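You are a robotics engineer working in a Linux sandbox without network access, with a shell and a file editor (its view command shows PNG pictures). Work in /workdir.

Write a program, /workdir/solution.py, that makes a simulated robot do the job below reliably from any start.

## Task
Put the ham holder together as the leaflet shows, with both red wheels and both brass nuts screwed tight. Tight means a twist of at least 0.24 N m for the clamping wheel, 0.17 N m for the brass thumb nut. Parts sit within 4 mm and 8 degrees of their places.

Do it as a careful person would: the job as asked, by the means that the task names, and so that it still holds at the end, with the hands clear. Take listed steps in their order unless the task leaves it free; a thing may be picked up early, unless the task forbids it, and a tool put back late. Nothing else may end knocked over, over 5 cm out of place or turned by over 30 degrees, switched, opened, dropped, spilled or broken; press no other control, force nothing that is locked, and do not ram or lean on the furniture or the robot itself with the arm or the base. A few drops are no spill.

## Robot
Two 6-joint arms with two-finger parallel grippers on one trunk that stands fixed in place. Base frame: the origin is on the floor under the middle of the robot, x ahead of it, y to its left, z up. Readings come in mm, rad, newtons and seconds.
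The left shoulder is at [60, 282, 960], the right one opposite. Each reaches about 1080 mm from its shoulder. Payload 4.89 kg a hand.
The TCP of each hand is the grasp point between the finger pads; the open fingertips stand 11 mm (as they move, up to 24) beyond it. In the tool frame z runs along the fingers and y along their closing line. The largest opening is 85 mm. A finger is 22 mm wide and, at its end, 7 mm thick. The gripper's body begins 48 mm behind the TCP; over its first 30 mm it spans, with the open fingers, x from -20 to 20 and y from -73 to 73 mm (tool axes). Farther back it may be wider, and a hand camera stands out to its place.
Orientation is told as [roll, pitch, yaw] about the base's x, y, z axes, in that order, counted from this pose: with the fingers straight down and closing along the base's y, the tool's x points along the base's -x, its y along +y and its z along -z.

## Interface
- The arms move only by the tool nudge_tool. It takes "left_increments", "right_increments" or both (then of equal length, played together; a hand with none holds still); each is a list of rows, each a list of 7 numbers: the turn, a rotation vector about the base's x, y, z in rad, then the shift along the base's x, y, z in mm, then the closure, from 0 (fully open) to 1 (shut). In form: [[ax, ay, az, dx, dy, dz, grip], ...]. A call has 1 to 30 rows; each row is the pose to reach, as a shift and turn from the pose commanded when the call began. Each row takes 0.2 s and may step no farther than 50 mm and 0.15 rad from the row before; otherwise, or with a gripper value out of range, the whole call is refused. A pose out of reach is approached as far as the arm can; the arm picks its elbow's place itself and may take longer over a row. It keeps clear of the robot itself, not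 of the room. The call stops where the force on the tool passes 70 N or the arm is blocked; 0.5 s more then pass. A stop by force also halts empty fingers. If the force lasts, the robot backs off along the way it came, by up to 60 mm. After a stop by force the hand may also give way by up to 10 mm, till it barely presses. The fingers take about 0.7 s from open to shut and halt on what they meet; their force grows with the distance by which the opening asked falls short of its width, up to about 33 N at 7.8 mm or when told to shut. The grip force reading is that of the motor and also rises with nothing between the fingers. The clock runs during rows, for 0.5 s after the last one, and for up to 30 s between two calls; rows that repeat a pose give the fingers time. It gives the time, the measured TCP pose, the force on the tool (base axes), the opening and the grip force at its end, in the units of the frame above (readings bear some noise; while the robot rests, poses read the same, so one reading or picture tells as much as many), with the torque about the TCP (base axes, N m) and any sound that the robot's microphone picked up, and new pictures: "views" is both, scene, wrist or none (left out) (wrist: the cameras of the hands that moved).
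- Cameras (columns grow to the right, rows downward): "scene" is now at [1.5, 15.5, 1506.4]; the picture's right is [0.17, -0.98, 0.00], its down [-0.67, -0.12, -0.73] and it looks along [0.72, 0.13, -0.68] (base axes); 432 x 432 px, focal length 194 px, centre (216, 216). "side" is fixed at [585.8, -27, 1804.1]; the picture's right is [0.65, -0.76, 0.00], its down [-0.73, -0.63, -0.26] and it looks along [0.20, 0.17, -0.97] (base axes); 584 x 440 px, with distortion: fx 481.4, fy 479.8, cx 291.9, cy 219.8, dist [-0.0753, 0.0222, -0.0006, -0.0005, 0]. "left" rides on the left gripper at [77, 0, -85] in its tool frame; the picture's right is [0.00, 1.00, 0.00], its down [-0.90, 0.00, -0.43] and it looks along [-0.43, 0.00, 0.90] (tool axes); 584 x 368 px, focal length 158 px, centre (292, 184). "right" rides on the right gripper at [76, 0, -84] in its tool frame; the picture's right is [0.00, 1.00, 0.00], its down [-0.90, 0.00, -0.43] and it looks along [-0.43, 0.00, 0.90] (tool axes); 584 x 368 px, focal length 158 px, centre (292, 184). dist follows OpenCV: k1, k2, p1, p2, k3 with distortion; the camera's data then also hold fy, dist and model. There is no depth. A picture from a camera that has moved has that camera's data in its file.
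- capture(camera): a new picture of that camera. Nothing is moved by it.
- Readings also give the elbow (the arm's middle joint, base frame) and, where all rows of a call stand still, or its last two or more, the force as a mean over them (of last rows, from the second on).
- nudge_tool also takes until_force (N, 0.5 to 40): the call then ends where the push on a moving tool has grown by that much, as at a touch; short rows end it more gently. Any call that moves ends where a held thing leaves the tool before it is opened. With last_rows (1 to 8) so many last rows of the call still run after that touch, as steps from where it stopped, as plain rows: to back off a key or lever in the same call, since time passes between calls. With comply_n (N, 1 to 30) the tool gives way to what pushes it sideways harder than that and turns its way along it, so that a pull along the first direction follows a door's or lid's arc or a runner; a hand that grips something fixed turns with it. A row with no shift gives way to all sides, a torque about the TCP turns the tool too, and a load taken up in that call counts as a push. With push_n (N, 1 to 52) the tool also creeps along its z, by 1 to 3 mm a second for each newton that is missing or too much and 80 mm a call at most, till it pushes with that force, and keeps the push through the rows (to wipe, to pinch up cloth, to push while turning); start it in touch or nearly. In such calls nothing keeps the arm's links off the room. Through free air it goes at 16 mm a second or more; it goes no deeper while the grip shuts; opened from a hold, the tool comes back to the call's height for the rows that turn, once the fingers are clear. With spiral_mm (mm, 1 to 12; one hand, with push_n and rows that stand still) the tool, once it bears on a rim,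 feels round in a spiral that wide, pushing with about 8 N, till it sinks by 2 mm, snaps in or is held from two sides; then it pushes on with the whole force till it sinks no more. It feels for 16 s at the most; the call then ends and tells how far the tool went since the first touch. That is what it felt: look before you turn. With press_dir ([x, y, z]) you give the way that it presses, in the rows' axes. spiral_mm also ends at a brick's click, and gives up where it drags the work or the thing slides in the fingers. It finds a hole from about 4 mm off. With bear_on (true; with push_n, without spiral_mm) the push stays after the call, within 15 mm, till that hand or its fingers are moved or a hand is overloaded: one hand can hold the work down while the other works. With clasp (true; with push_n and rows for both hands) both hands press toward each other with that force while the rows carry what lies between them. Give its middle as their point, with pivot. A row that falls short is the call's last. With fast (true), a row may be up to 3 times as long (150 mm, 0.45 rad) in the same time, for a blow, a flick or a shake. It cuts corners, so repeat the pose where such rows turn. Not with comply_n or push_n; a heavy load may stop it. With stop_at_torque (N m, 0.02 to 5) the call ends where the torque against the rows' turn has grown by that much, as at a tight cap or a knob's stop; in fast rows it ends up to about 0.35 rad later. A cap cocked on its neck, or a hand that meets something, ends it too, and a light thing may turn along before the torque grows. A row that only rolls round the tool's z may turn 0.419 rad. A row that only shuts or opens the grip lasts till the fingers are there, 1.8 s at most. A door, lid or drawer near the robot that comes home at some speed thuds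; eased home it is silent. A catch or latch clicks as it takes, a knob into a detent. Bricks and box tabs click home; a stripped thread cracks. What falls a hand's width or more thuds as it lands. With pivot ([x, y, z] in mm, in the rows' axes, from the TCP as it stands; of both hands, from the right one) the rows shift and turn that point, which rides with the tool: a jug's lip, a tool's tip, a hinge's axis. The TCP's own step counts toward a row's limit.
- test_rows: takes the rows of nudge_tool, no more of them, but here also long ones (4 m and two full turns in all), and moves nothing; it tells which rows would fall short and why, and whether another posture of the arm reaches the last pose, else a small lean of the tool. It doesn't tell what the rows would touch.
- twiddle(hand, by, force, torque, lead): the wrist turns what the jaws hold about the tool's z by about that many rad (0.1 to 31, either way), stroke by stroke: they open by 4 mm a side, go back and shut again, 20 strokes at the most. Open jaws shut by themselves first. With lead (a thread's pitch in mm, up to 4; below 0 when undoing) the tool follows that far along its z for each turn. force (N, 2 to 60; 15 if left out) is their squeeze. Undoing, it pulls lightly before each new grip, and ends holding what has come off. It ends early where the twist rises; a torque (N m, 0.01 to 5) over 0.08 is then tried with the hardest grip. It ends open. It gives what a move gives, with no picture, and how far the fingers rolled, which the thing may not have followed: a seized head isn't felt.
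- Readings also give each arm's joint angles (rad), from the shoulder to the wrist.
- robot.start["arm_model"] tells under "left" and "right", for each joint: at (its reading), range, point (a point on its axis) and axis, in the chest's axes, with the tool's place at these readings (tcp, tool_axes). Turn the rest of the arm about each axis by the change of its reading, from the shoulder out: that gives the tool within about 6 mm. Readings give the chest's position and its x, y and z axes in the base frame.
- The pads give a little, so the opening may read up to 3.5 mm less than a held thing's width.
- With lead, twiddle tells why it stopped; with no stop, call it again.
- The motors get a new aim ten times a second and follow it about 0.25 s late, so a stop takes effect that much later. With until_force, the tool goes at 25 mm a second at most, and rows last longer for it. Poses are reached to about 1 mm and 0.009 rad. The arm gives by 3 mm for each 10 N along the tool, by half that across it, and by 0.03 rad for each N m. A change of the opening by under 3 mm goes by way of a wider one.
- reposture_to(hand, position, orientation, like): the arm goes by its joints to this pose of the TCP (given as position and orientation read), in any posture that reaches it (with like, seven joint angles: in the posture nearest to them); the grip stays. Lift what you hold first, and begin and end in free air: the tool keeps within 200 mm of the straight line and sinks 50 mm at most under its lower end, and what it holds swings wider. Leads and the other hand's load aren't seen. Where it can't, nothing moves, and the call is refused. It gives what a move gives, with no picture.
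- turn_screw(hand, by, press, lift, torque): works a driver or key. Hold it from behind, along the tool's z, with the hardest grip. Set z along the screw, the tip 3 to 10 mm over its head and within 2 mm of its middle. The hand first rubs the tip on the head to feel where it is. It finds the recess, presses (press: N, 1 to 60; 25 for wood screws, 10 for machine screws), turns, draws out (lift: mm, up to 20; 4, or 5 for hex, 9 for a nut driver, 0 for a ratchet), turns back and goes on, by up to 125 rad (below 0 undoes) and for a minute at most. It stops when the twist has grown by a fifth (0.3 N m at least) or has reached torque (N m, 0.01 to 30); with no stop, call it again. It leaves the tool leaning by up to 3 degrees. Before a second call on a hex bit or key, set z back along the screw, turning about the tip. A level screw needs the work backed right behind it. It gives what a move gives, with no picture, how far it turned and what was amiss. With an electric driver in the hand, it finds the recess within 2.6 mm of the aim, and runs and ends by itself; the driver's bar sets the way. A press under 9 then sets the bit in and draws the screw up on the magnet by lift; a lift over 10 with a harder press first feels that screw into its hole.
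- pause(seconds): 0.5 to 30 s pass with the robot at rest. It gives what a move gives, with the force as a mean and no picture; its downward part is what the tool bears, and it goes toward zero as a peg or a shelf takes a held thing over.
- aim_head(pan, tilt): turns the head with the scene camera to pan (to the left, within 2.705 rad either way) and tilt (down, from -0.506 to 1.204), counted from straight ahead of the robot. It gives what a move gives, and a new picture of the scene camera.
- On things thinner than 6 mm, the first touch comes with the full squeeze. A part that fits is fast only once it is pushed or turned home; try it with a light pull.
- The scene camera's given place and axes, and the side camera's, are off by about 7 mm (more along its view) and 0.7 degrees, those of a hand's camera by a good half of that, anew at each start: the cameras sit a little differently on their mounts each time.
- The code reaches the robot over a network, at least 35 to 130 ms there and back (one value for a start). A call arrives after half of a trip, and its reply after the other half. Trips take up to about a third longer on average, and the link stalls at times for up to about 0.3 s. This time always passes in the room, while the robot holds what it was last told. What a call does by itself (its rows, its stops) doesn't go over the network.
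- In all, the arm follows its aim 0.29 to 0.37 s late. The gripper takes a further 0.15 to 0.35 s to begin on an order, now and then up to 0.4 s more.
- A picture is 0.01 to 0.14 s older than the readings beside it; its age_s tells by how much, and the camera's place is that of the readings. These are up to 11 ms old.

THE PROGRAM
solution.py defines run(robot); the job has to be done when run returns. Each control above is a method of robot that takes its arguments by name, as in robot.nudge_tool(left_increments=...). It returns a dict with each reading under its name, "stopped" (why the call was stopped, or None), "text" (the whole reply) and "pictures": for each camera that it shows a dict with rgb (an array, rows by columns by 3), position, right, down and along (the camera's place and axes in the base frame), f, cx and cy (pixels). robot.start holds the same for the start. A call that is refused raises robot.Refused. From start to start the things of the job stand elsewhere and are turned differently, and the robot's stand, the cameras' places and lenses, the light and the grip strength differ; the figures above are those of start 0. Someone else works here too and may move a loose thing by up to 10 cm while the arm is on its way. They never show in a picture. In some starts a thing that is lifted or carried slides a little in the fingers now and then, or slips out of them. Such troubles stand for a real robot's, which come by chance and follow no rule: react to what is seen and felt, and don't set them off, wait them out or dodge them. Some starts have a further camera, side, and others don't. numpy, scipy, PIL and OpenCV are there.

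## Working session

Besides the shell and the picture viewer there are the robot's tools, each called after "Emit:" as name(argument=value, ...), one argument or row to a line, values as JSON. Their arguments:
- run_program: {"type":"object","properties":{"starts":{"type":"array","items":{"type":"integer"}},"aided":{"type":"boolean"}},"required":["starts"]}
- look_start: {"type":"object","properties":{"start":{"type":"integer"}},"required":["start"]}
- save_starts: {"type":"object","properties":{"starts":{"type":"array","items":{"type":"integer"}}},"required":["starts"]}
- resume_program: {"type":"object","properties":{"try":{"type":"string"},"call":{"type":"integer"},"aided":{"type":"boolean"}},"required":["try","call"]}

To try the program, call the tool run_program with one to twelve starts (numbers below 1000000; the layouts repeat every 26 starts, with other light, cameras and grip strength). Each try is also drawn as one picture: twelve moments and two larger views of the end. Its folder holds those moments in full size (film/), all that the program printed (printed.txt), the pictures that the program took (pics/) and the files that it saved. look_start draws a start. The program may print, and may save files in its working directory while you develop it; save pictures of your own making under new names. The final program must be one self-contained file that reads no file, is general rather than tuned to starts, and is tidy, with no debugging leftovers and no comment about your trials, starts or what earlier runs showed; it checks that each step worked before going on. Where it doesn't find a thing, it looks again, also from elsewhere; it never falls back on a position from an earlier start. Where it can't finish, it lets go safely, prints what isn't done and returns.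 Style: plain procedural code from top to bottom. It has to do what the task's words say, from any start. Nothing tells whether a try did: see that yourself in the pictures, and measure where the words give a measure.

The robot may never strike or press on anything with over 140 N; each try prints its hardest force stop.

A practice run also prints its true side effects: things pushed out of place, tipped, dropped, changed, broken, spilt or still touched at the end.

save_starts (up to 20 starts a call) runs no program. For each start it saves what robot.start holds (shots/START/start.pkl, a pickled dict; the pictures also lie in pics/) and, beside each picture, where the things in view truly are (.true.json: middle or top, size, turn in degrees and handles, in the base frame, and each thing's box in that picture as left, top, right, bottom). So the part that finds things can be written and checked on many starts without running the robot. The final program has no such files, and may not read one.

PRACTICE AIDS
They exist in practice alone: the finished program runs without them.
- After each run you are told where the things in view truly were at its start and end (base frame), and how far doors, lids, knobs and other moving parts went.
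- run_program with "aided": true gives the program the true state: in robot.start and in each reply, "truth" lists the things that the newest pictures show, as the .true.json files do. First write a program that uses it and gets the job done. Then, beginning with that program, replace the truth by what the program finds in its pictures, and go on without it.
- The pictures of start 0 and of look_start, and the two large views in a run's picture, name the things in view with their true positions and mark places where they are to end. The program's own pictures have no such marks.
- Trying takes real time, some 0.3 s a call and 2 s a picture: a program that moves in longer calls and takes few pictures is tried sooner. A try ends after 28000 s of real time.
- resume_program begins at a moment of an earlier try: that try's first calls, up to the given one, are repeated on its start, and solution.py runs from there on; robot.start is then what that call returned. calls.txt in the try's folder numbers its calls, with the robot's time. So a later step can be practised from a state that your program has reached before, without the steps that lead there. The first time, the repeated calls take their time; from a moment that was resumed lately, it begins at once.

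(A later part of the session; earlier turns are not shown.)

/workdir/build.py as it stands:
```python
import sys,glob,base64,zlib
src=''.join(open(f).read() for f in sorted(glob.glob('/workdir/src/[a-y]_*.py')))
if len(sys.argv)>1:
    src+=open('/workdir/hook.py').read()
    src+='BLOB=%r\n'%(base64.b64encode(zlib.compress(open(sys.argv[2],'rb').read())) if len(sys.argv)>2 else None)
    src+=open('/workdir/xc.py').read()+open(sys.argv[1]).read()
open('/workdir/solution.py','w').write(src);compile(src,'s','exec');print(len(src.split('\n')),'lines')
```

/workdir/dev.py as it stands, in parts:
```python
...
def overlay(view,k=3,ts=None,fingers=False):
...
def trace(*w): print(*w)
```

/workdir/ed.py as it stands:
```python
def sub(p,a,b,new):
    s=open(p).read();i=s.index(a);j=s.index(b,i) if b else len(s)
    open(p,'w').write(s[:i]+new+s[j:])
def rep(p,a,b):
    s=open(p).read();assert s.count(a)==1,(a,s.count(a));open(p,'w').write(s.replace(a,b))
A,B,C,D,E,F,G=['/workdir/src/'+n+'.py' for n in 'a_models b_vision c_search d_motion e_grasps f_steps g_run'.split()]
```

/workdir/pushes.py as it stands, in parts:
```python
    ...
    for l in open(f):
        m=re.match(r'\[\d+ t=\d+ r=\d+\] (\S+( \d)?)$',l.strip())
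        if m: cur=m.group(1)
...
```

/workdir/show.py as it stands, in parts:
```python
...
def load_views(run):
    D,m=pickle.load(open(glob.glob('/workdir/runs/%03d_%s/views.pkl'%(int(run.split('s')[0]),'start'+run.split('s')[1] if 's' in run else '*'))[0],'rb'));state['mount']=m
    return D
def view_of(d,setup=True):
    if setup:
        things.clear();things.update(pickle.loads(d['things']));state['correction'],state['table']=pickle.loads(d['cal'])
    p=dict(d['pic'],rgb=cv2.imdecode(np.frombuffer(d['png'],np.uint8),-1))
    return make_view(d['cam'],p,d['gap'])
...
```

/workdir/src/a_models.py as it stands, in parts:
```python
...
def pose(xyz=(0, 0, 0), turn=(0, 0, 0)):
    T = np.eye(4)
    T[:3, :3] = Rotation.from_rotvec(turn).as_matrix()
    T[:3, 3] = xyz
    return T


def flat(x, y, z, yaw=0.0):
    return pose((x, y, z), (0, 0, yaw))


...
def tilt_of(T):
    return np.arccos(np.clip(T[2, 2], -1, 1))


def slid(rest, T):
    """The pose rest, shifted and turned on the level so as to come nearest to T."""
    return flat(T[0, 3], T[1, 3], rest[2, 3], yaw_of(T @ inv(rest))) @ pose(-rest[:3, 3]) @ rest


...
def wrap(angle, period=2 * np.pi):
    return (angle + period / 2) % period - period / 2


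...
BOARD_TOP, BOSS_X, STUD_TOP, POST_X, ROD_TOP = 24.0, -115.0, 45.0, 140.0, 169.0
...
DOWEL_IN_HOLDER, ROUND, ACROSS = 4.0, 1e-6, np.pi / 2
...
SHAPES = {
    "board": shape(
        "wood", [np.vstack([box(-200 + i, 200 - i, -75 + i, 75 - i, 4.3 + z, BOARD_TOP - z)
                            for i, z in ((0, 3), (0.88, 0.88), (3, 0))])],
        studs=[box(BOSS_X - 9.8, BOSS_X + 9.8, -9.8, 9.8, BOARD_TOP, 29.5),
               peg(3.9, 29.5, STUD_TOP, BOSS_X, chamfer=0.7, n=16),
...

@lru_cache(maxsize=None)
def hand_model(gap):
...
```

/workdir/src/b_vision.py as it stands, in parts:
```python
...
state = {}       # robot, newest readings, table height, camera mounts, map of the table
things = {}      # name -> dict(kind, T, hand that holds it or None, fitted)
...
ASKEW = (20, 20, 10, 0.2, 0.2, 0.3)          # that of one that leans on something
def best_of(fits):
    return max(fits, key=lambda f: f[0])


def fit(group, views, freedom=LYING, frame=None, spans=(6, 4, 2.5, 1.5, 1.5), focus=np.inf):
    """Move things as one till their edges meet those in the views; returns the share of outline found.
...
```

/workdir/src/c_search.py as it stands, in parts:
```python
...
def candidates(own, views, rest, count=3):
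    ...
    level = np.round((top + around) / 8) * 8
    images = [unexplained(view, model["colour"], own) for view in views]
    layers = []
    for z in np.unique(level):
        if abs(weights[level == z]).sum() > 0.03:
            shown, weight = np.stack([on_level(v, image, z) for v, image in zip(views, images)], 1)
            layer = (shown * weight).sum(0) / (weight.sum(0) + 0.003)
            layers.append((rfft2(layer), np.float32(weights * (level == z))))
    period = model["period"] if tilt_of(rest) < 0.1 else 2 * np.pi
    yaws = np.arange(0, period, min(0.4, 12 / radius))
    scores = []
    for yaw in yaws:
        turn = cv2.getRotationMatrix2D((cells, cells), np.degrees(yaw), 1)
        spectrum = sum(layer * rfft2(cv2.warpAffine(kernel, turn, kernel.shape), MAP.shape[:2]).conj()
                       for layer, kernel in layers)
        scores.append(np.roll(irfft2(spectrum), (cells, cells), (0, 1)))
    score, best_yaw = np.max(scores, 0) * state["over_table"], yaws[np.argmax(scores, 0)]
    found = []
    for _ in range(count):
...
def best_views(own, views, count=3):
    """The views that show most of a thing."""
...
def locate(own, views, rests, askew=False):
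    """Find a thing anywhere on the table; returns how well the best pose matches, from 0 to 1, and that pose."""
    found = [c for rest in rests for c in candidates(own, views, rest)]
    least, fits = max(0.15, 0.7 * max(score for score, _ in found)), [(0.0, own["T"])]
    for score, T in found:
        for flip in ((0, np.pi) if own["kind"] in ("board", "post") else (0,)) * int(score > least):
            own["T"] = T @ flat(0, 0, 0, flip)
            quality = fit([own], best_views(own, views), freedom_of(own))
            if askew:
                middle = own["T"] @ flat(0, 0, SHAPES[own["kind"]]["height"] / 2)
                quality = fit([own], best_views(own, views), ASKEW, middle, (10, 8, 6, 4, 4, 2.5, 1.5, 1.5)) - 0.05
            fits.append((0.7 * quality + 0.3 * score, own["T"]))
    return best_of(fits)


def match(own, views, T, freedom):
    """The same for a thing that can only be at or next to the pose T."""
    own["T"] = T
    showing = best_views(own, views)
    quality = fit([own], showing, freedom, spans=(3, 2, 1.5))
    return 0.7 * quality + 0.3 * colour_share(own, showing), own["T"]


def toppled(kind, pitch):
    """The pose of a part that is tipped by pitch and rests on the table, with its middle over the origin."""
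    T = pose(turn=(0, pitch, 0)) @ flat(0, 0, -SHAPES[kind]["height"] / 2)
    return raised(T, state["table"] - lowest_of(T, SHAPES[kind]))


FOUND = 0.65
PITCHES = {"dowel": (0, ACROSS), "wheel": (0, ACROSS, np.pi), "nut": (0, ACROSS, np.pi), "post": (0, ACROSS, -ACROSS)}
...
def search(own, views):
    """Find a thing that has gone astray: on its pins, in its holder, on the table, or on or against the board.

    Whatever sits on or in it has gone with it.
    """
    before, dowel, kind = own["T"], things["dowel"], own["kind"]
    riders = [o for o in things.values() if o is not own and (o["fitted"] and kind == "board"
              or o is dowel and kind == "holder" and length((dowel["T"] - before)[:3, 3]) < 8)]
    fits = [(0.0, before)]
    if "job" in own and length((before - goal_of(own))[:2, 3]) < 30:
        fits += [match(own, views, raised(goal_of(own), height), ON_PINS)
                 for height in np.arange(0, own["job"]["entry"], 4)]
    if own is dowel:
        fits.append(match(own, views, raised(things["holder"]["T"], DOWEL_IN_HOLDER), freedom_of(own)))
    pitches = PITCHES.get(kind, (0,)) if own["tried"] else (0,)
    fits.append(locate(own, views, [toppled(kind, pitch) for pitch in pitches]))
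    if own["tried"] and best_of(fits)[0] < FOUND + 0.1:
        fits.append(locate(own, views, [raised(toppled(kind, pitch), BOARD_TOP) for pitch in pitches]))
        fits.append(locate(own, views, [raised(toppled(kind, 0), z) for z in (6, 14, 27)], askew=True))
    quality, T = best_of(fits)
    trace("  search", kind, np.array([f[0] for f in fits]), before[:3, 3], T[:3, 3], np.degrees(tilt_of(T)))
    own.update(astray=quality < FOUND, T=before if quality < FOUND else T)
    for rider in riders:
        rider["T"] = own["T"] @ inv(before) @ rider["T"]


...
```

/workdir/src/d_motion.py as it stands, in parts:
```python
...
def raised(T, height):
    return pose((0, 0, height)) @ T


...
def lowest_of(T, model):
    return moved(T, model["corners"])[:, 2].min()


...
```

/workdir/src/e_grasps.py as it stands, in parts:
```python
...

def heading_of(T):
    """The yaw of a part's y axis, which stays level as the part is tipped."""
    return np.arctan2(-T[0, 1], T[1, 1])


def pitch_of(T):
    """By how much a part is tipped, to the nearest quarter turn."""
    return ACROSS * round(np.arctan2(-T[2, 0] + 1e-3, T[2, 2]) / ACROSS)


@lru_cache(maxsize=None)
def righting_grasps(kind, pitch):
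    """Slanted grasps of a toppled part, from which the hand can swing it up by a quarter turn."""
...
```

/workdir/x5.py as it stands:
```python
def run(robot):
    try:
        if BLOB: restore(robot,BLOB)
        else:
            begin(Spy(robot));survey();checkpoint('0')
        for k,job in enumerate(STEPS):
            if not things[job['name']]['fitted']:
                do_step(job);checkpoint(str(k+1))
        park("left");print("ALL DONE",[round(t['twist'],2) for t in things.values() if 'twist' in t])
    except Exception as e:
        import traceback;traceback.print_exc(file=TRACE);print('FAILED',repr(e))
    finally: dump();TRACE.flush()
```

```bash
cd /workdir && python3 - <<'EOF'
exec(open('ed.py').read())
s=open(E).read();i=s.index('def heading_of');j=s.index('@lru_cache',i);blk=s[i:j];open(E,'w').write(s[:i]+s[j:])
rep(A,'def slid(',blk.replace('ACROSS * round(np.arctan2(-T[2, 0] + 1e-3, T[2, 2]) / ACROSS)','np.pi / 2 * round(wrap(np.arctan2(-T[2, 0], T[2, 2]) - 0.8) / (np.pi / 2) + 1.6 / np.pi)')+'def slid(')
rep(C,'state["table"] - lowest_of(T, SHAPES[kind]))','state["table"] - min(T[2, 3], lowest_of(T, SHAPES[kind])))')
rep(C,'''    period = model["period"] if tilt_of(rest) < 0.1 else 2 * np.pi
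    yaws = np.arange(0, period, min(0.4, 12 / radius))
''','''    period = model["period"] if abs(rest[2, 2]) > 0.9 else np.pi if own["kind"] == "dowel" else 2 * np.pi
    yaws = np.arange(0, period, min(0.4, 12 / radius)) - period / 2
''')
rep(C,'''    pitches = PITCHES.get(kind, (0,)) if own["tried"] else (0,)
    fits.append(locate(own, views, [toppled(kind, pitch) for pitch in pitches]))
''','''    pitches = PITCHES.get(kind, (0,)) if own["tried"] else (0,)
    rests = [flat(0, 0, 0, np.pi) @ toppled(kind, pitch) for pitch in pitches]
    fits.append(locate(own, views, rests))
''')
rep(C,'[raised(toppled(kind, pitch), BOARD_TOP) for pitch in pitches]','[raised(rest, BOARD_TOP) for rest in rests]')
rep(C,'[raised(toppled(kind, 0), z) for z in (6, 14, 27)]','[raised(rests[0], z) for z in (6, 14, 27)]')
EOF
cat > t14.py <<'EOF'
import os
os.environ['OMP_NUM_THREADS']='1';os.environ['OPENBLAS_NUM_THREADS']='1'
exec(open('show.py').read().split("if __name__")[0])
run,name=sys.argv[1:3];ns=[int(a) for a in sys.argv[3:]]
D=load_views(run);print([d['n'] for d in D])
st,th,n=pickle.load(open(glob.glob('runs/%03d_start%s/cp_0.pkl'%(int(run.split('s')[0]),run.split('s')[1]))[0],'rb'));state.update(st)
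V=[view_of(d) for d in D if d['n'] in ns]
for t in things.values(): t.setdefault('tried',[])
own=things[name];own['tried']=[1];t0=time.time()
search(own,V);print(time.time()-t0,own['astray'])
cv2.imwrite('v/a.png',np.vstack([overlay(v,2) for v in V[:2]]))
EOF
python3 -c "
exec(open('dev.py').read())
for p in (0,.3,-.3,1.5,1.7,-1.5,3.1,-3.1,np.pi,-np.pi,2.9,-2.9): print(p,pitch_of(flat(0,0,0,2)@pose(turn=(0,p,0))),heading_of(flat(0,0,0,2)@pose(turn=(0,p,0))))"
sed -n 15,45p runs/030_start3/trace.txt | cut -c1-150
```

```text
0 0.0 1.9999999999999998
0.3 0.0 1.9999999999999998
-0.3 0.0 1.9999999999999998
1.5 1.5707963267948966 1.9999999999999998
1.7 1.5707963267948966 1.9999999999999998
-1.5 -1.5707963267948966 1.9999999999999998
3.1 3.141592653589793 1.9999999999999998
-3.1 3.141592653589793 1.9999999999999998
3.141592653589793 3.141592653589793 1.9999999999999998
-3.141592653589793 3.141592653589793 1.9999999999999998
2.9 3.141592653589793 1.9999999999999998
-2.9 3.141592653589793 1.9999999999999998
[35 t=73 r=130] dish
[37 t=84 r=138]   seen 0.78 [-0.18 -1.3   0.  ] 0.92
[39 t=88 r=141]   gap 3.3 22.1 [ 0.3 -0.7  1.2]
[40 t=88 r=142]   in fingers 0.85 [0.51 1.29 0.  ] 0.0
[43 t=93 r=148]   hold 0.53 [-0.54  0.52] free 0.79 5.64 [ 1.12 -0.3  -4.18] 0.32 3.3
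[43 t=93 r=148]   assembly 0.81 [-0.3  -0.46 -0.  ] 0.0
[44 t=95 r=149]   hover [-0.34 -0.55 23.7 ] [ 0.08  0.3  -0.05]
[46 t=97 r=153]   hold 0.79 [ 0.07 -0.15] free 0.8 0.63 [-0.02 -0.33  0.33] 0.01 3.3
[46 t=97 r=153]   entered [-0.83 -1.7  16.95] 0.19
[47 t=98 r=153]   push 16.95 [-0.5  -0.4  -1.3   0.03  0.   -0.03]
[49 t=101 r=156]   push 4.24 [ 1.3   0.5  -0.7  -0.04 -0.04  0.04]
[50 t=103 r=158]   bears False [-0.08 -2.09 -1.94]
[53 t=107 r=161]   assembly 0.86 [-0.21  0.2  -0.  ] 0.0
[53 t=107 r=161]   placed 0.84 [-0.07 -0.72  0.  ] 0.0
[53 t=107 r=161] CHECKPOINT 1 53
[53 t=107 r=161] cradle
[55 t=110 r=164]   seen 0.96 [-0.03 -0.5  -0.  ] 0.94
[58 t=117 r=168]   gap 40.0 25.8 [ 0.1 -0.2  0.3]
[59 t=117 r=169]   in fingers 0.86 [ 0.01  0.34 -0.  ] 0.44
[62 t=122 r=176]   hold 0.32 [ 0.3  -0.57] free 0.76 39.63 [-6.66 -0.09  0.84] -16.93 40.0
[62 t=122 r=176]   assembly 0.88 [-0.1  0.2  0. ] 0.08
[62 t=122 r=176] TROUBLE cradle: it has shifted too far in the fingers
[62 t=122 r=176] cradle
[65 t=128 r=186]   hold 0.42 [-0.39 -0.64] free 0.89 22.43 [-2.56 -0.05  0.15] -9.25 40.0
[67 t=131 r=188]   down [-2.59 -0.91  1.21]
[70 t=135 r=191]   seen 0.89 [-0.51  0.03  0.  ] 0.94
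[76 t=144 r=197]   search cradle 0.92 [804.9  479.12 738.87] [805.99 479.1  738.87]
[78 t=147 r=200]   seen 0.89 [-0.82  0.01  0.  ] 0.95
[82 t=154 r=204]   gap 40.1 25.5 [0.7 0.7 0.2]
[83 t=154 r=204]   in fingers 0.91 [-0.03  0.49  0.  ] 0.19
     >> nudge_tool {} | stopped in row 10 (left hand): the held thing left the tool; the commanded pose is now the measured one
```

```bash
cd /workdir && python3 - <<'EOF'
exec(open('ed.py').read())
sub(A,'def pitch_of','def slid','''def pitch_of(T):
    """By how much a part is tipped about its y axis, to the nearest quarter turn."""
    quarters = round(np.arctan2(-T[2, 0], T[2, 2]) / (np.pi / 2))
    return np.pi if quarters == -2 else quarters * np.pi / 2


''')
EOF
sed -n 45,52p runs/030_start3/trace.txt | cut -c1-150; python3 t14.py 30s3 cradle 89 92
```

```text
     >> nudge_tool {} | stopped in row 10 (left hand): the held thing left the tool; the commanded pose is now the measured one
[84 t=157 r=207] TROUBLE cradle: it has slipped out of the fingers
[84 t=157 r=207] cradle
[92 t=169 r=216]   search cradle 0.52 [848.33 355.83 738.87] [847.99 438.86 738.87]
[118 t=208 r=245]   search cradle 0.4 [848.33 355.83 738.87] [845.29 437.69 738.87]
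[118 t=208 r=245] TROUBLE cradle: the cradle is nowhere to be seen
[118 t=208 r=245] cradle
[125 t=220 r=253]   search cradle 0.51 [848.33 355.83 738.87] [849.42 439.1  738.87]
[4, 7, 10, 14, 17, 20, 23, 26, 29, 32, 35, 37, 40, 43, 46, 53, 55, 59, 62, 65, 70, 73, 76, 78, 83, 89, 92, 96, 99, 102, 106, 109, 112, 115, 118, 122, 125, 129, 132, 135, 139, 142, 145, 148, 151, 155, 158, 162, 165, 168, 172, 175, 178, 181, 184, 188, 191, 195, 198, 201, 205, 208, 211, 214, 217, 221, 224, 226, 230, 233, 235]
  search cradle [0.   0.66 0.51 0.74] [848.33 355.83 738.87] [847.46 426.37 750.09] 16.72544071443052
3.05094313621521 False
```

View /workdir/v/a.png

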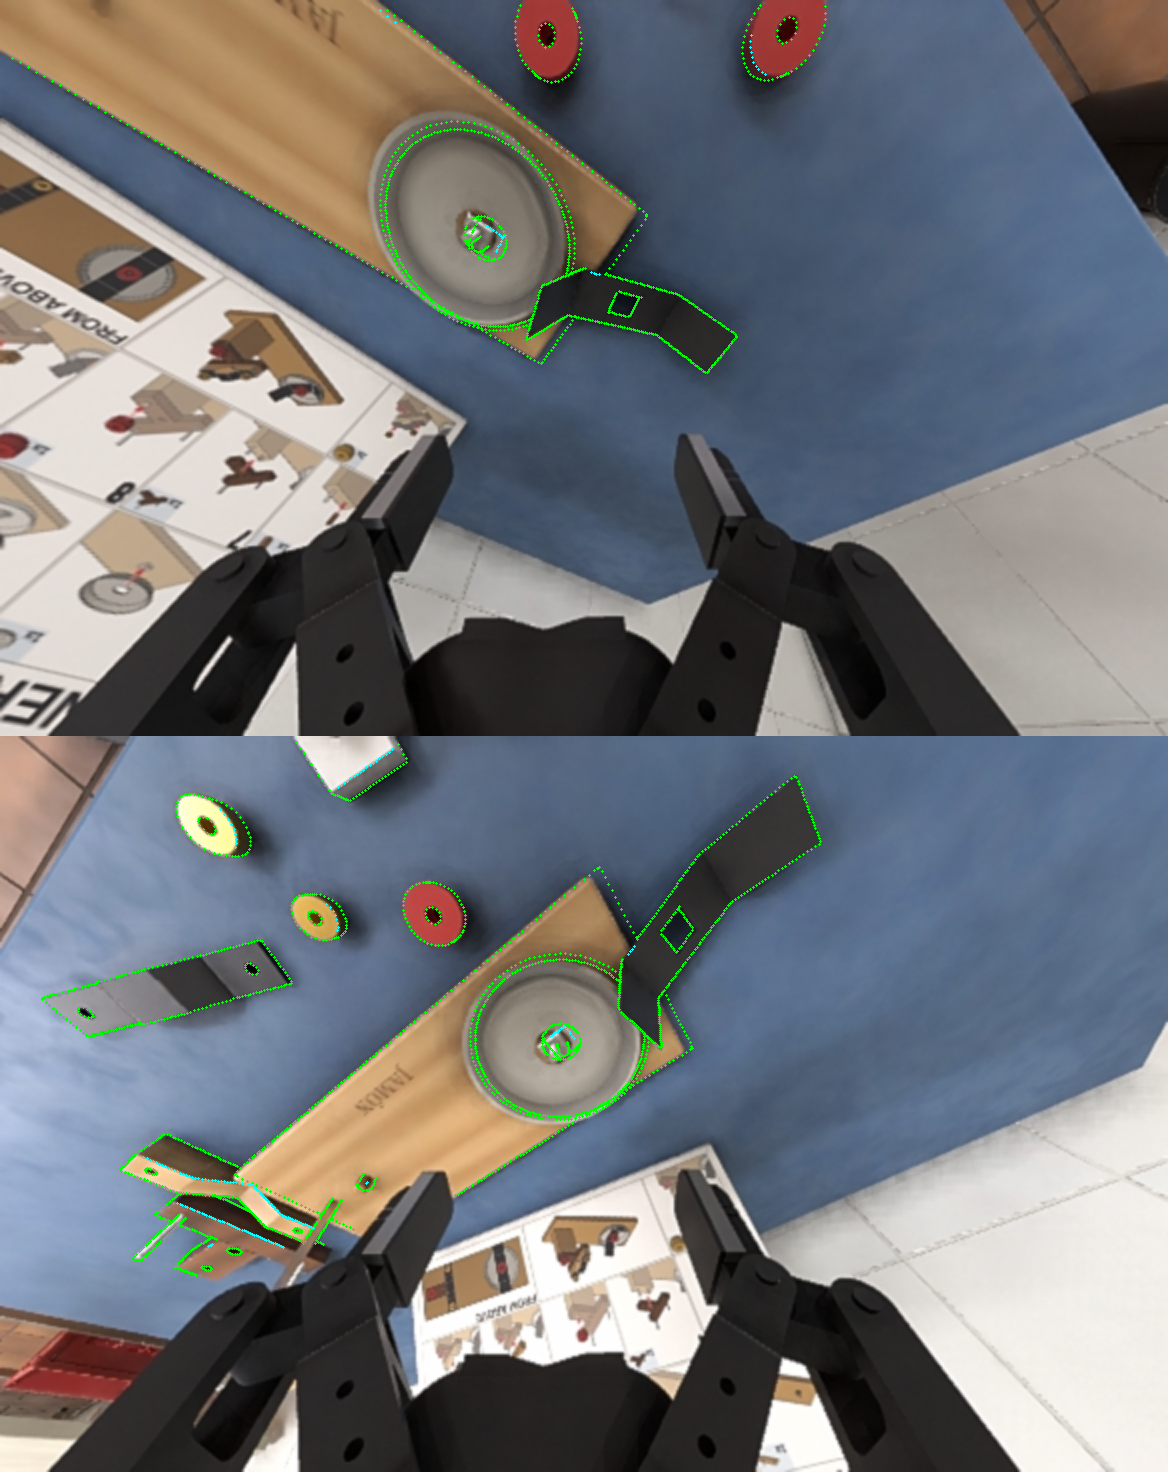

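```bash
cd /workdir && python3 - <<'EOF'
exec(open('ed.py').read())
rep(C,'best_of(fits)[0] < FOUND + 0.1','best_of(fits)[0] < 0.85')
rep(C,'''                quality = fit([own], best_views(own, views), ASKEW, middle, (10, 8, 6, 4, 4, 2.5, 1.5, 1.5)) - 0.05
''','''                quality = fit([own], best_views(own, views), ASKEW, middle, (10, 8, 6, 4, 4, 2.5, 1.5, 1.5)) - 0.05
                quality *= own["T"][2, 3] > state["table"] + 4
''')
EOF
cat > sm.py <<'EOF'
"""summary of a run: sm.py 034 [-v]"""
import sys,glob,re
for f in sorted(glob.glob(f'runs/{sys.argv[1]}_*/trace.txt'),key=lambda f:int(f.split('start')[1].split('/')[0])):
    cur=None;out=[];tr=[];last=''
    for l in open(f):
        m=re.match(r'\[\d+ t=\d+ r=\d+\] (\S+( \d)?)$',l.strip())
        if m: cur=m.group(1);out.append('|'+cur.replace(' ','')[:3]+cur[-1]*cur[-1].isdigit())
        m=re.search(r'  lower (\w+) (\S+)',l)
        if m and m.group(1)=='True': out.append(str(round(float(m.group(2)))))
        if ' shift ' in l: out.append('sh')
        if 'TROUBLE' in l: out.append('TR');tr.append(l.strip()[:110])
        if 'SOUND' in l or '70 N' in l or 'blocked' in l: tr.append(l.strip()[:130])
        if l.startswith('['): last=l.split(']')[0]
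    print(f.split('/')[1],last+']',' '.join(out).replace(' |','|'))
    for t in tr[:8]: print('      ',t)
    print('      ',open(f.replace('trace','printed')).read().strip().split('\n')[-1][:150])
EOF
python3 build.py x5.py
```

```text
1795 lines
```

Emit:
run_program(
  starts=[3,7,9,12,13,23],
)

```text
start 3: the program ran to its end; ended at 1060 s after 596 calls; force stops 0; side effects: none; picture: runs/034_start3/film.png
truly, at the start (base frame, mm): ham holder board middle [862.0, 198.0, 824.0], turned -90.0 degrees; fat dish middle [981.0, 577.0, 748.0], turned -117.0 degrees; ham cradle middle [713.0, 517.0, 763.0], turned -108.0 degrees; wooden post middle [967.0, -140.0, 795.0], turned -95.0 degrees; dowel middle [665.0, 321.0, 760.0], turned -99.0 degrees; cross arm middle [845.0, -137.0, 772.0], turned -93.0 degrees; hoof saddle middle [806.0, -37.0, 753.0], turned -89.0 degrees; clamp bar middle [678.0, 116.0, 750.0], turned -22.0 degrees; clamping wheel middle [681.0, 400.0, 750.0], turned -104.0 degrees; brass thumb nut middle [655.0, 234.0, 748.0], turned -78.0 degrees; clamping wheel middle [747.0, 298.0, 750.0], turned -101.0 degrees; brass thumb nut middle [709.0, 238.0, 748.0], turned -98.0 degrees; dowel holder middle [665.0, 321.0, 750.0], turned -99.0 degrees
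truly, at the end (base frame, mm): ham holder board middle [853.0, 379.0, 824.0], turned -88.0 degrees; fat dish middle [849.0, 493.0, 772.0], turned -115.0 degrees; ham cradle middle [848.0, 494.0, 790.0], turned -88.0 degrees; wooden post middle [857.0, 239.0, 819.0], turned -88.0 degrees; dowel middle [856.0, 264.0, 874.0], turned -88.0 degrees; cross arm middle [856.0, 249.0, 906.0], turned -88.0 degrees; hoof saddle middle [855.0, 290.0, 907.0], turned -88.0 degrees; clamp bar middle [855.0, 290.0, 930.0], turned -88.0 degrees; clamping wheel middle [849.0, 494.0, 781.0], turned -174.0 degrees; brass thumb nut middle [795.0, 287.0, 933.0], turned -94.0 degrees; clamping wheel middle [858.0, 214.0, 904.0], turned -116.0 degrees; brass thumb nut middle [915.0, 291.0, 933.0], turned -132.0 degrees; dowel holder middle [665.0, 321.0, 750.0], turned -99.0 degrees
ALL DONE [np.float64(0.59), np.float64(0.38), np.float64(0.21), np.float64(0.22)]

start 7: the program ran to its end; ended at 1035 s after 584 calls; force stops 0; side effects: none; picture: runs/034_start7/film.png
truly, at the start (base frame, mm): ham holder board middle [912.0, 175.0, 824.0], turned -89.0 degrees; fat dish middle [915.0, 480.0, 748.0], turned -103.0 degrees; ham cradle middle [728.0, 495.0, 763.0], turned -102.0 degrees; wooden post middle [963.0, -152.0, 795.0], turned -63.0 degrees; dowel middle [661.0, 257.0, 760.0], turned -108.0 degrees; cross arm middle [769.0, -131.0, 772.0], turned -87.0 degrees; hoof saddle middle [712.0, -10.0, 753.0], turned -77.0 degrees; clamp bar middle [695.0, 132.0, 750.0], turned 33.0 degrees; clamping wheel middle [656.0, 342.0, 750.0], turned -108.0 degrees; brass thumb nut middle [775.0, 307.0, 748.0], turned -80.0 degrees; clamping wheel middle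 [718.0, 395.0, 750.0], turned -101.0 degrees; brass thumb nut middle [789.0, 238.0, 748.0], turned -70.0 degrees; dowel holder middle [661.0, 257.0, 750.0], turned -108.0 degrees
truly, at the end (base frame, mm): ham holder board middle [842.0, 568.0, 824.0], turned -80.0 degrees; fat dish middle [822.0, 682.0, 772.0], turned -93.0 degrees; ham cradle middle [821.0, 682.0, 790.0], turned -80.0 degrees; wooden post middle [867.0, 431.0, 819.0], turned -79.0 degrees; dowel middle [863.0, 455.0, 874.0], turned -100.0 degrees; cross arm middle [866.0, 441.0, 906.0], turned -80.0 degrees; hoof saddle middle [859.0, 480.0, 907.0], turned -80.0 degrees; clamp bar middle [859.0, 480.0, 930.0], turned 100.0 degrees; clamping wheel middle [821.0, 681.0, 781.0], turned -158.0 degrees; brass thumb nut middle [918.0, 490.0, 933.0], turned -106.0 degrees; clamping wheel middle [872.0, 406.0, 904.0], turned -117.0 degrees; brass thumb nut middle [800.0, 469.0, 933.0], turned -111.0 degrees; dowel holder middle [661.0, 257.0, 750.0], turned -108.0 degrees
ALL DONE [np.float64(0.42), np.float64(0.37), np.float64(0.24), np.float64(0.25)]

start 9: the program ran to its end; ended at 1074 s after 632 calls; force stops 0; side effects: none; picture: runs/034_start9/film.png
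truly, at the start (base frame, mm): ham holder board middle [862.0, 192.0, 824.0], turned -91.0 degrees; fat dish middle [967.0, 547.0, 748.0], turned -103.0 degrees; ham cradle middle [725.0, 462.0, 763.0], turned -103.0 degrees; wooden post middle [1062.0, -80.0, 795.0], turned -82.0 degrees; dowel middle [707.0, 331.0, 760.0], turned -78.0 degrees; cross arm middle [818.0, -160.0, 772.0], turned -124.0 degrees; hoof saddle middle [740.0, -40.0, 753.0], turned -90.0 degrees; clamp bar middle [686.0, 91.0, 750.0], turned -3.0 degrees; clamping wheel middle [678.0, 388.0, 750.0], turned -92.0 degrees; brass thumb nut middle [646.0, 301.0, 748.0], turned -101.0 degrees; clamping wheel middle [750.0, 390.0, 750.0], turned -90.0 degrees; brass thumb nut middle [697.0, 232.0, 748.0], turned -110.0 degrees; dowel holder middle [707.0, 331.0, 750.0], turned -78.0 degrees
truly, at the end (base frame, mm): ham holder board middle [861.0, 380.0, 824.0], turned -90.0 degrees; fat dish middle [860.0, 495.0, 772.0], turned -108.0 degrees; ham cradle middle [861.0, 496.0, 790.0], turned -90.0 degrees; wooden post middle [860.0, 240.0, 819.0], turned -91.0 degrees; dowel middle [860.0, 266.0, 874.0], turned -94.0 degrees; cross arm middle [859.0, 252.0, 906.0], turned -91.0 degrees; hoof saddle middle [859.0, 291.0, 907.0], turned -90.0 degrees; clamp bar middle [859.0, 291.0, 930.0], turned -90.0 degrees; clamping wheel middle [862.0, 495.0, 781.0], turned -79.0 degrees; brass thumb nut middle [800.0, 292.0, 933.0], turned -122.0 degrees; clamping wheel middle [860.0, 215.0, 904.0], turned -111.0 degrees; brass thumb nut middle [920.0, 290.0, 933.0], turned -135.0 degrees; dowel holder middle [707.0, 331.0, 750.0], turned -78.0 degrees
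post: it is not where it was
nut 2: it is not in its place
nut 2: it does not sit in the fingers as it should
ALL DONE [np.float64(0.44), np.float64(0.38), np.float64(0.26), np.float64(0.27)]

start 12: the simulator could not run this start; take another

start 13: the program ran to its end; ended at 1045 s after 628 calls; force stops 0; side effects: none; picture: runs/034_start13/film.png
truly, at the start (base frame, mm): ham holder board middle [890.0, 246.0, 824.0], turned -95.0 degrees; fat dish middle [940.0, 584.0, 748.0], turned -104.0 degrees; ham cradle middle [704.0, 515.0, 763.0], turned -89.0 degrees; wooden post middle [997.0, -145.0, 795.0], turned -69.0 degrees; dowel middle [688.0, 313.0, 760.0], turned -57.0 degrees; cross arm middle [805.0, -157.0, 772.0], turned -60.0 degrees; hoof saddle middle [758.0, -10.0, 753.0], turned -88.0 degrees; clamp bar middle [744.0, 98.0, 750.0], turned -12.0 degrees; clamping wheel middle [755.0, 448.0, 750.0], turned -95.0 degrees; brass thumb nut middle [664.0, 152.0, 748.0], turned -96.0 degrees; clamping wheel middle [729.0, 389.0, 750.0], turned -92.0 degrees; brass thumb nut middle [751.0, 254.0, 748.0], turned -70.0 degrees; dowel holder middle [688.0, 313.0, 750.0], turned -57.0 degrees
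truly, at the end (base frame, mm): ham holder board middle [862.0, 460.0, 824.0], turned -87.0 degrees; fat dish middle [855.0, 575.0, 772.0], turned -95.0 degrees; ham cradle middle [854.0, 575.0, 790.0], turned -86.0 degrees; wooden post middle [870.0, 321.0, 819.0], turned -87.0 degrees; dowel middle [869.0, 345.0, 874.0], turned -67.0 degrees; cross arm middle [871.0, 330.0, 906.0], turned -87.0 degrees; hoof saddle middle [868.0, 371.0, 907.0], turned -87.0 degrees; clamp bar middle [868.0, 370.0, 930.0], turned -87.0 degrees; clamping wheel middle [872.0, 296.0, 904.0], turned -110.0 degrees; brass thumb nut middle [808.0, 366.0, 933.0], turned -137.0 degrees; clamping wheel middle [855.0, 575.0, 781.0], turned -169.0 degrees; brass thumb nut middle [928.0, 373.0, 933.0], turned -84.0 degrees; dowel holder middle [688.0, 313.0, 750.0], turned -57.0 degrees
ALL DONE [np.float64(0.51), np.float64(0.43), np.float64(0.21), np.float64(0.21)]

start 23: the program ran to its end; ended at 193 s after 114 calls; force stops 0; side effects: ham dish is still touched; picture: runs/034_start23/film.png
truly, at the start (base frame, mm): ham holder board middle [892.0, 242.0, 824.0], turned -96.0 degrees; fat dish middle [908.0, 589.0, 748.0], turned -92.0 degrees; ham cradle middle [722.0, 497.0, 763.0], turned -85.0 degrees; wooden post middle [1042.0, -124.0, 795.0], turned -75.0 degrees; dowel middle [754.0, 265.0, 760.0], turned -91.0 degrees; cross arm middle [868.0, -210.0, 772.0], turned -89.0 degrees; hoof saddle middle [785.0, -51.0, 753.0], turned -98.0 degrees; clamp bar middle [710.0, 114.0, 750.0], turned 8.0 degrees; clamping wheel middle [656.0, 313.0, 750.0], turned -62.0 degrees; brass thumb nut middle [762.0, 137.0, 748.0], turned -82.0 degrees; clamping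 wheel middle [750.0, 394.0, 750.0], turned -75.0 degrees; brass thumb nut middle [694.0, 225.0, 748.0], turned -76.0 degrees; dowel holder middle [754.0, 265.0, 750.0], turned -91.0 degrees
truly, at the end (base frame, mm): ham holder board middle [892.0, 242.0, 824.0], turned -96.0 degrees; fat dish middle [905.0, 360.0, 796.0], turned -98.0 degrees; ham cradle middle [722.0, 497.0, 763.0], turned -85.0 degrees; wooden post middle [1042.0, -124.0, 795.0], turned -75.0 degrees; dowel middle [754.0, 265.0, 760.0], turned -91.0 degrees; cross arm middle [868.0, -210.0, 772.0], turned -89.0 degrees; hoof saddle middle [785.0, -51.0, 753.0], turned -98.0 degrees; clamp bar middle [710.0, 114.0, 750.0], turned 8.0 degrees; clamping wheel middle [656.0, 313.0, 750.0], turned -62.0 degrees; brass thumb nut middle [762.0, 137.0, 748.0], turned -82.0 degrees; clamping wheel middle [750.0, 394.0, 750.0], turned -75.0 degrees; brass thumb nut middle [694.0, 225.0, 748.0], turned -76.0 degrees; dowel holder middle [754.0, 265.0, 750.0], turned -91.0 degrees; leaflet middle [1182.0, 277.0, 873.0], turned -90.0 degrees
dish: it sticks on its pin
dish: there is no room to set it down
dish: there is no room to set it down
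dish: there is no room to set it down
dish: there is no room to set it down
dish: there is no room to set it down
dish: there is no room to set it down
dish: there is no room to set it down
FAILED Trouble('the dish could not be fitted')
```

```bash
cd /workdir; python3 sm.py 034; sed -n 15,75p runs/034_start23/trace.txt | cut -c1-150
```

```text
034_start3 [595 t=1056 r=1226] |dis|cra 0|whe1 8|pos sh 0|dow 0|arm sh 35 0|whe2 sh 7|sad 1|bar 8 0|nut1 6|nut2 6
       ALL DONE [np.float64(0.59), np.float64(0.38), np.float64(0.21), np.float64(0.22)]
034_start7 [583 t=1031 r=1295] |dis -2|cra 3 0|whe1 14 14 10 8|pos sh 130 0|dow 14 0|arm 20 0|whe2 8|sad 0|bar 0|nut1 6|nut2 6
       ALL DONE [np.float64(0.42), np.float64(0.37), np.float64(0.24), np.float64(0.25)]
034_start9 [631 t=1070 r=1282] |dis 3 1|cra 0|whe1 8|pos sh sh TR|pos 0|dow 7 6 7 5 6 6 5 4 4 5 2|arm sh 35 20 0|whe2 14 8|sad 44 44 44 0|bar 14 0|nut1 6|nut2 6 TR|nut2 TR|nut2 -1
       [172 t=314 r=322] TROUBLE post: it is not where it was
       [571 t=996 r=1183] TROUBLE nut 2: it is not in its place
       [585 t=1015 r=1199] TROUBLE nut 2: it does not sit in the fingers as it should
       ALL DONE [np.float64(0.44), np.float64(0.38), np.float64(0.26), np.float64(0.27)]
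034_start12 [1290 t=1736 r=2183] |dis -1|cra 0|whe1 8|pos sh TR|pos 0|dow 0|arm sh|whe2 14 14 14 15 8|sad 44 44 44 44 44 44 44 44 44 43 45 43 44 44 44 44 44 44 TR|sad 44 44 44 44 44 43 43 45 45 45 44 44 44 45 45 44 45 44 TR|sad 44 44 44 44 44 44 44 44 44 44 44 44 44 44 44 44 44 44 TR|sad 44 44 44 44 44 44 44 44 44 44 43 44 44 44 44 43 44 44 TR|sad 44 44 44 44 44 44 45 44 44 44 44 44 44 44 44 44 44 44 TR|sad sh 44 44 44 44 44 44 44 44 44 44 44 44 44 44 44 44 44 44 TR|sad sh 44 44 44 43 44 44 44 44 44 44 44 44 44 44 44 44 44 44 TR|sad sh 44 44 44 44 44 44 44 45 44 44 44 44 45 44 44 44 44 44 TR
       [167 t=308 r=340] TROUBLE post: it has slipped out of the fingers
       [445 t=753 r=788] TROUBLE saddle: it does not go over its pin
       [567 t=888 r=968] TROUBLE saddle: it does not go over its pin
       [681 t=1025 r=1122] TROUBLE saddle: it does not go over its pin
       [794 t=1154 r=1271] TROUBLE saddle: it does not go over its pin
       [908 t=1288 r=1437] TROUBLE saddle: it does not go over its pin
       [1040 t=1438 r=1624] TROUBLE saddle: it does not go over its pin
       [1159 t=1584 r=1895] TROUBLE saddle: it does not go over its pin
       FAILED Trouble('the saddle could not be fitted')
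034_start13 [627 t=1041 r=1303] |dis 1|cra 0|whe1 8|pos sh 140 130 0|dow 14 0|arm sh 21 0|whe2 7|sad 44 0|bar 0|nut1 6|nut2 6
       ALL DONE [np.float64(0.51), np.float64(0.43), np.float64(0.21), np.float64(0.21)]
034_start23 [114 t=193 r=230] |dis -1 5 4 4 4 4 4 4 4 4 4 4 4 4 4 4 TR|dis TR|dis TR|dis TR|dis TR|dis TR|dis TR|dis TR
       [113 t=190 r=222] TROUBLE dish: it sticks on its pin
       [114 t=193 r=226] TROUBLE dish: there is no room to set it down
       [114 t=193 r=227] TROUBLE dish: there is no room to set it down
       [114 t=193 r=227] TROUBLE dish: there is no room to set it down
       [114 t=193 r=228] TROUBLE dish: there is no room to set it down
       [114 t=193 r=229] TROUBLE dish: there is no room to set it down
       [114 t=193 r=230] TROUBLE dish: there is no room to set it down
       [114 t=193 r=230] TROUBLE dish: there is no room to set it down
       FAILED Trouble('the dish could not be fitted')
[35 t=63 r=73] dish
[37 t=71 r=80]   seen 0.85 [ 0.56 -0.61  0.  ] 0.92
[41 t=77 r=85]   gap 3.1 19.6 [ 0.2 -0.2  2.4]
[42 t=77 r=86]   in fingers 0.88 [-0.44  1.95  0.  ] -0.0
[45 t=82 r=91]   hold 0.46 [-0.2   0.19] free 0.86 5.23 [ 0.93 -0.56 -3.95] 0.33 3.1
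[45 t=82 r=92]   assembly 0.78 [ 0.28 -0.16  0.  ] 0.02
[48 t=87 r=96]   lower False 16.65 [-0.46  1.05] [ 0.26 -0.19 -0.01] [ 0.3  0.1 -1. ]
[49 t=87 r=97]   hold 0.86 [ 0.05 -0.1 ] free 0.89 0.55 [-0.23 -0.45  0.31] -0.22 3.1
[51 t=93 r=103]   lower True -1.38 [0.02 0.11] [-0.39 -0.48 -0.02] [ 0.3 -0.8  0.9]
[52 t=93 r=105]   hold 0.39 [ 0.76 -0.15] free 0.68 10.97 [-2.53 -0.15  7.59] -2.39 3.6
[55 t=99 r=111]   lower True 4.88 [-0.49  2.84] [-0.16  0.25  0.27] [ 0.8 -2.9  0.8]
[56 t=99 r=113]   hold 0.55 [ 0.04 -0.62] free 0.66 2.96 [-0.55 -0.01  1.63] -0.58 3.4
[59 t=104 r=119]   lower True 3.81 [-0.75  2.19] [ 0.12 -0.06 -0.03] [ 0.9 -2.4  0.2]
[60 t=104 r=120]   hold 0.48 [ 0.21 -0.46] free 0.63 5.68 [-1.03  0.17  3.8 ] -1.14 3.4
[63 t=111 r=127]   lower True 3.75 [0.11 1.43] [ 0.04 -0.24  0.1 ] [ 1.1 -2.3  1.6]
[64 t=111 r=128]   hold 0.51 [-0.27 -0.26] free 0.65 4.26 [-1.38  0.18  2.32] -1.31 3.4
[67 t=117 r=133]   lower True 3.99 [-0.25  1.23] [-0.12  0.02  0.27] [ 0.2 -0.3  1.3]
[68 t=117 r=135]   hold 0.52 [ 0.2 -0.2] free 0.62 4.34 [-1.05  0.31  2.12] -1.62 3.4
[71 t=124 r=142]   lower True 3.84 [-0.1   0.84] [ 0.16  0.07 -0.14] [ 0.9 -0.9  2.6]
[72 t=124 r=143]   hold 0.44 [ 0.45 -0.33] free 0.64 5.27 [1.21 0.2  4.58] 0.33 3.4
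[75 t=130 r=150]   lower True 4.22 [0.27 1.9 ] [-0.28  0.28  0.46] [ 0.5 -1.4  1.7]
[76 t=130 r=152]   hold 0.47 [-0.11 -0.46] free 0.64 5.27 [-0.23 -0.01  4.47] -0.35 3.4
[79 t=137 r=159]   lower True 3.73 [0.12 0.17] [ 0.16  0.07 -0.24] [-0.3 -0.9  2.3]
[80 t=137 r=160]   hold 0.46 [ 0.15 -0.38] free 0.62 4.48 [0.38 0.12 3.95] -0.13 3.4
[83 t=142 r=165]   lower True 4.03 [0.57 0.23] [-0.22 -0.11 -0.23] [ 0.1 -3.2  1.6]
[84 t=142 r=167]   hold 0.54 [-0.12 -0.35] free 0.64 4.21 [-1.15 -0.06  2.84] -0.92 3.4
[87 t=149 r=173]   lower True 3.97 [1.02 1.03] [0.05 0.05 0.16] [-1.2 -1.1  1.8]
[88 t=149 r=176]   hold 0.43 [-0.18 -0.36] free 0.62 5.19 [-0.51  0.18  4.2 ] -0.39 3.4
[91 t=155 r=181]   lower True 3.59 [0.33 0.14] [ 0.29 -0.03  0.27] [-0.6 -0.5  2.2]
[92 t=155 r=184]   hold 0.43 [ 0.16 -0.26] free 0.63 5.93 [-0.52  0.36  4.58] -0.85 3.4
[95 t=162 r=191]   lower True 4.12 [ 0.92 -0.76] [-0.06 -0.03  0.05] [-0.1 -1.   2.4]
[96 t=162 r=192]   hold 0.55 [-0.26  0.07] free 0.62 3.65 [-2.15 -0.05  1.14] -2.1 3.6
[99 t=168 r=198]   lower True 4.15 [ 0.36 -0.05] [ 0.01 -0.07 -0.3 ] [0.1 0.1 2.3]
[100 t=168 r=199]   hold 0.45 [ 0.18 -0.07] free 0.6 4.69 [-0.07  0.46  3.59] -0.76 3.6
[103 t=175 r=206]   lower True 3.94 [ 0.78 -0.65] [-0.21 -0.17  0.06] [-0.1 -0.4  2. ]
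[104 t=175 r=208]   hold 0.54 [-0.25 -0.06] free 0.63 3.93 [-2.09 -0.14  1.46] -2.05 3.6
[107 t=181 r=212]   lower True 3.68 [ 0.3  -0.45] [0.25 0.2  0.15] [ 0.2 -1.9  2.7]
[108 t=181 r=214]   hold 0.44 [0.16 0.06] free 0.6 5.43 [-0.13  0.59  4.23] -0.8 3.6
[111 t=188 r=219]   lower True 4.09 [ 0.66 -0.21] [-0.14  0.13  0.17] [-0.5  0.   2.6]
[112 t=188 r=221]   hold 0.46 [-0.02  0.05] free 0.58 4.64 [-0.28  0.5   3.47] -0.8 3.5
[113 t=190 r=222] TROUBLE dish: it sticks on its pin
[113 t=190 r=222] dish
[114 t=193 r=226] TROUBLE dish: there is no room to set it down
[114 t=193 r=226] dish
[114 t=193 r=227] TROUBLE dish: there is no room to set it down
[114 t=193 r=227] dish
[114 t=193 r=227] TROUBLE dish: there is no room to set it down
[114 t=193 r=227] dish
[114 t=193 r=228] TROUBLE dish: there is no room to set it down
[114 t=193 r=228] dish
[114 t=193 r=229] TROUBLE dish: there is no room to set it down
[114 t=193 r=229] dish
[114 t=193 r=230] TROUBLE dish: there is no room to set it down
[114 t=193 r=230] dish
[114 t=193 r=230] TROUBLE dish: there is no room to set it down
Traceback (most recent call last):
  File "solution.py", line 1790, in run
    do_step(job);checkpoint(str(k+1))
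    ~~~~~~~^^^^^
  File "solution.py", line 1725, in do_step
    raise Trouble(f"the {job['name']} could not be fitted")
```

```bash
cd /workdir && awk '/\] nut 2$/{p=1} p' runs/034_start9/trace.txt | grep -v "twist \[\|stroke" | cut -c1-170; tail -5 runs/034_start9/printed.txt; ls runs | tail -8
```

```text
[498 t=869 r=997] nut 2
[500 t=873 r=1001]   seen 0.79 [ 0.05 -0.21 -0.  ] 0.69
[505 t=879 r=1004]   gap 23.3 37.0 [ 0.1 -0.3  0.2]
[506 t=879 r=1005]   in fingers 0.83 [-0.1  -0.08 -0.  ] 0.0
[509 t=884 r=1010]   hold 0.79 [-0.47  0.01] free 0.84 3.21 [ 1.59 -0.03 -2.45] 0.43 23.3
[509 t=884 r=1010]   assembly 0.8 [-0.3  -0.12 -0.  ] 0.06
[511 t=888 r=1014]   lower False 8.0 [0.32 0.19] [ 0.29  0.23 -0.01] [ 0.   0.2 -0.4]
[513 t=891 r=1018]   lower True 6.0 [-0.44  0.23] [ 0.17  0.34 -0.01] [-1.2  0.3 -0.5]
[571 t=996 r=1183]   assembly 0.81 [ 0.1  -0.17 -0.  ] 0.0
[571 t=996 r=1183]   placed 0.61 [ 3.56 -0.14  0.  ] -0.0 0.8
[571 t=996 r=1183] TROUBLE nut 2: it is not in its place
[571 t=996 r=1183] nut 2
[578 t=1006 r=1192]   search nut [0.   0.75 0.54 0.57 0.43 0.57 0.57 0.48] [922.79 289.97 924.47] [919.23 290.14 923.35] 0.02
[580 t=1010 r=1194]   seen 0.62 [ 3.76 -0.04  0.  ] 0.8
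[584 t=1015 r=1199]   gap 23.9 36.6 [ 0.  -1.8  0.1]
[585 t=1015 r=1199]   in fingers 0.44 [ 1.82 -0.67  0.  ] -0.0
[585 t=1015 r=1199] TROUBLE nut 2: it does not sit in the fingers as it should
[585 t=1015 r=1199] nut 2
[593 t=1026 r=1208]   search nut [0.   0.74 0.54 0.53 0.44 0.66 0.69 0.52] [924.81 289.8  923.35] [919.24 290.34 923.35] 0.03
[595 t=1029 r=1210]   seen 0.6 [ 3.81 -0.65  0.  ] 0.81
[599 t=1035 r=1214]   gap 23.8 36.9 [0.  1.9 0.6]
[600 t=1035 r=1215]   in fingers 0.49 [ 1.57 -0.72  0.  ] -0.0
[602 t=1037 r=1219]   lower True -1.22 [ 5.44 -0.36] [ 0.03 -0.    0.62] [ 0.3  1.4 -0.6]
[631 t=1070 r=1282]   assembly 0.81 [-0.01 -0.16 -0.  ] -0.02
[631 t=1070 r=1282]   placed 0.58 [ 3.43 -0.15  0.  ] -0.0 0.79
[631 t=1070 r=1282] CHECKPOINT 11 631
post: it is not where it was
nut 2: it is not in its place
nut 2: it does not sit in the fingers as it should
ALL DONE [np.float64(0.44), np.float64(0.38), np.float64(0.26), np.float64(0.27)]
032_start9
033_start0
034_start12
034_start13
034_start23
034_start3
034_start7
034_start9
```

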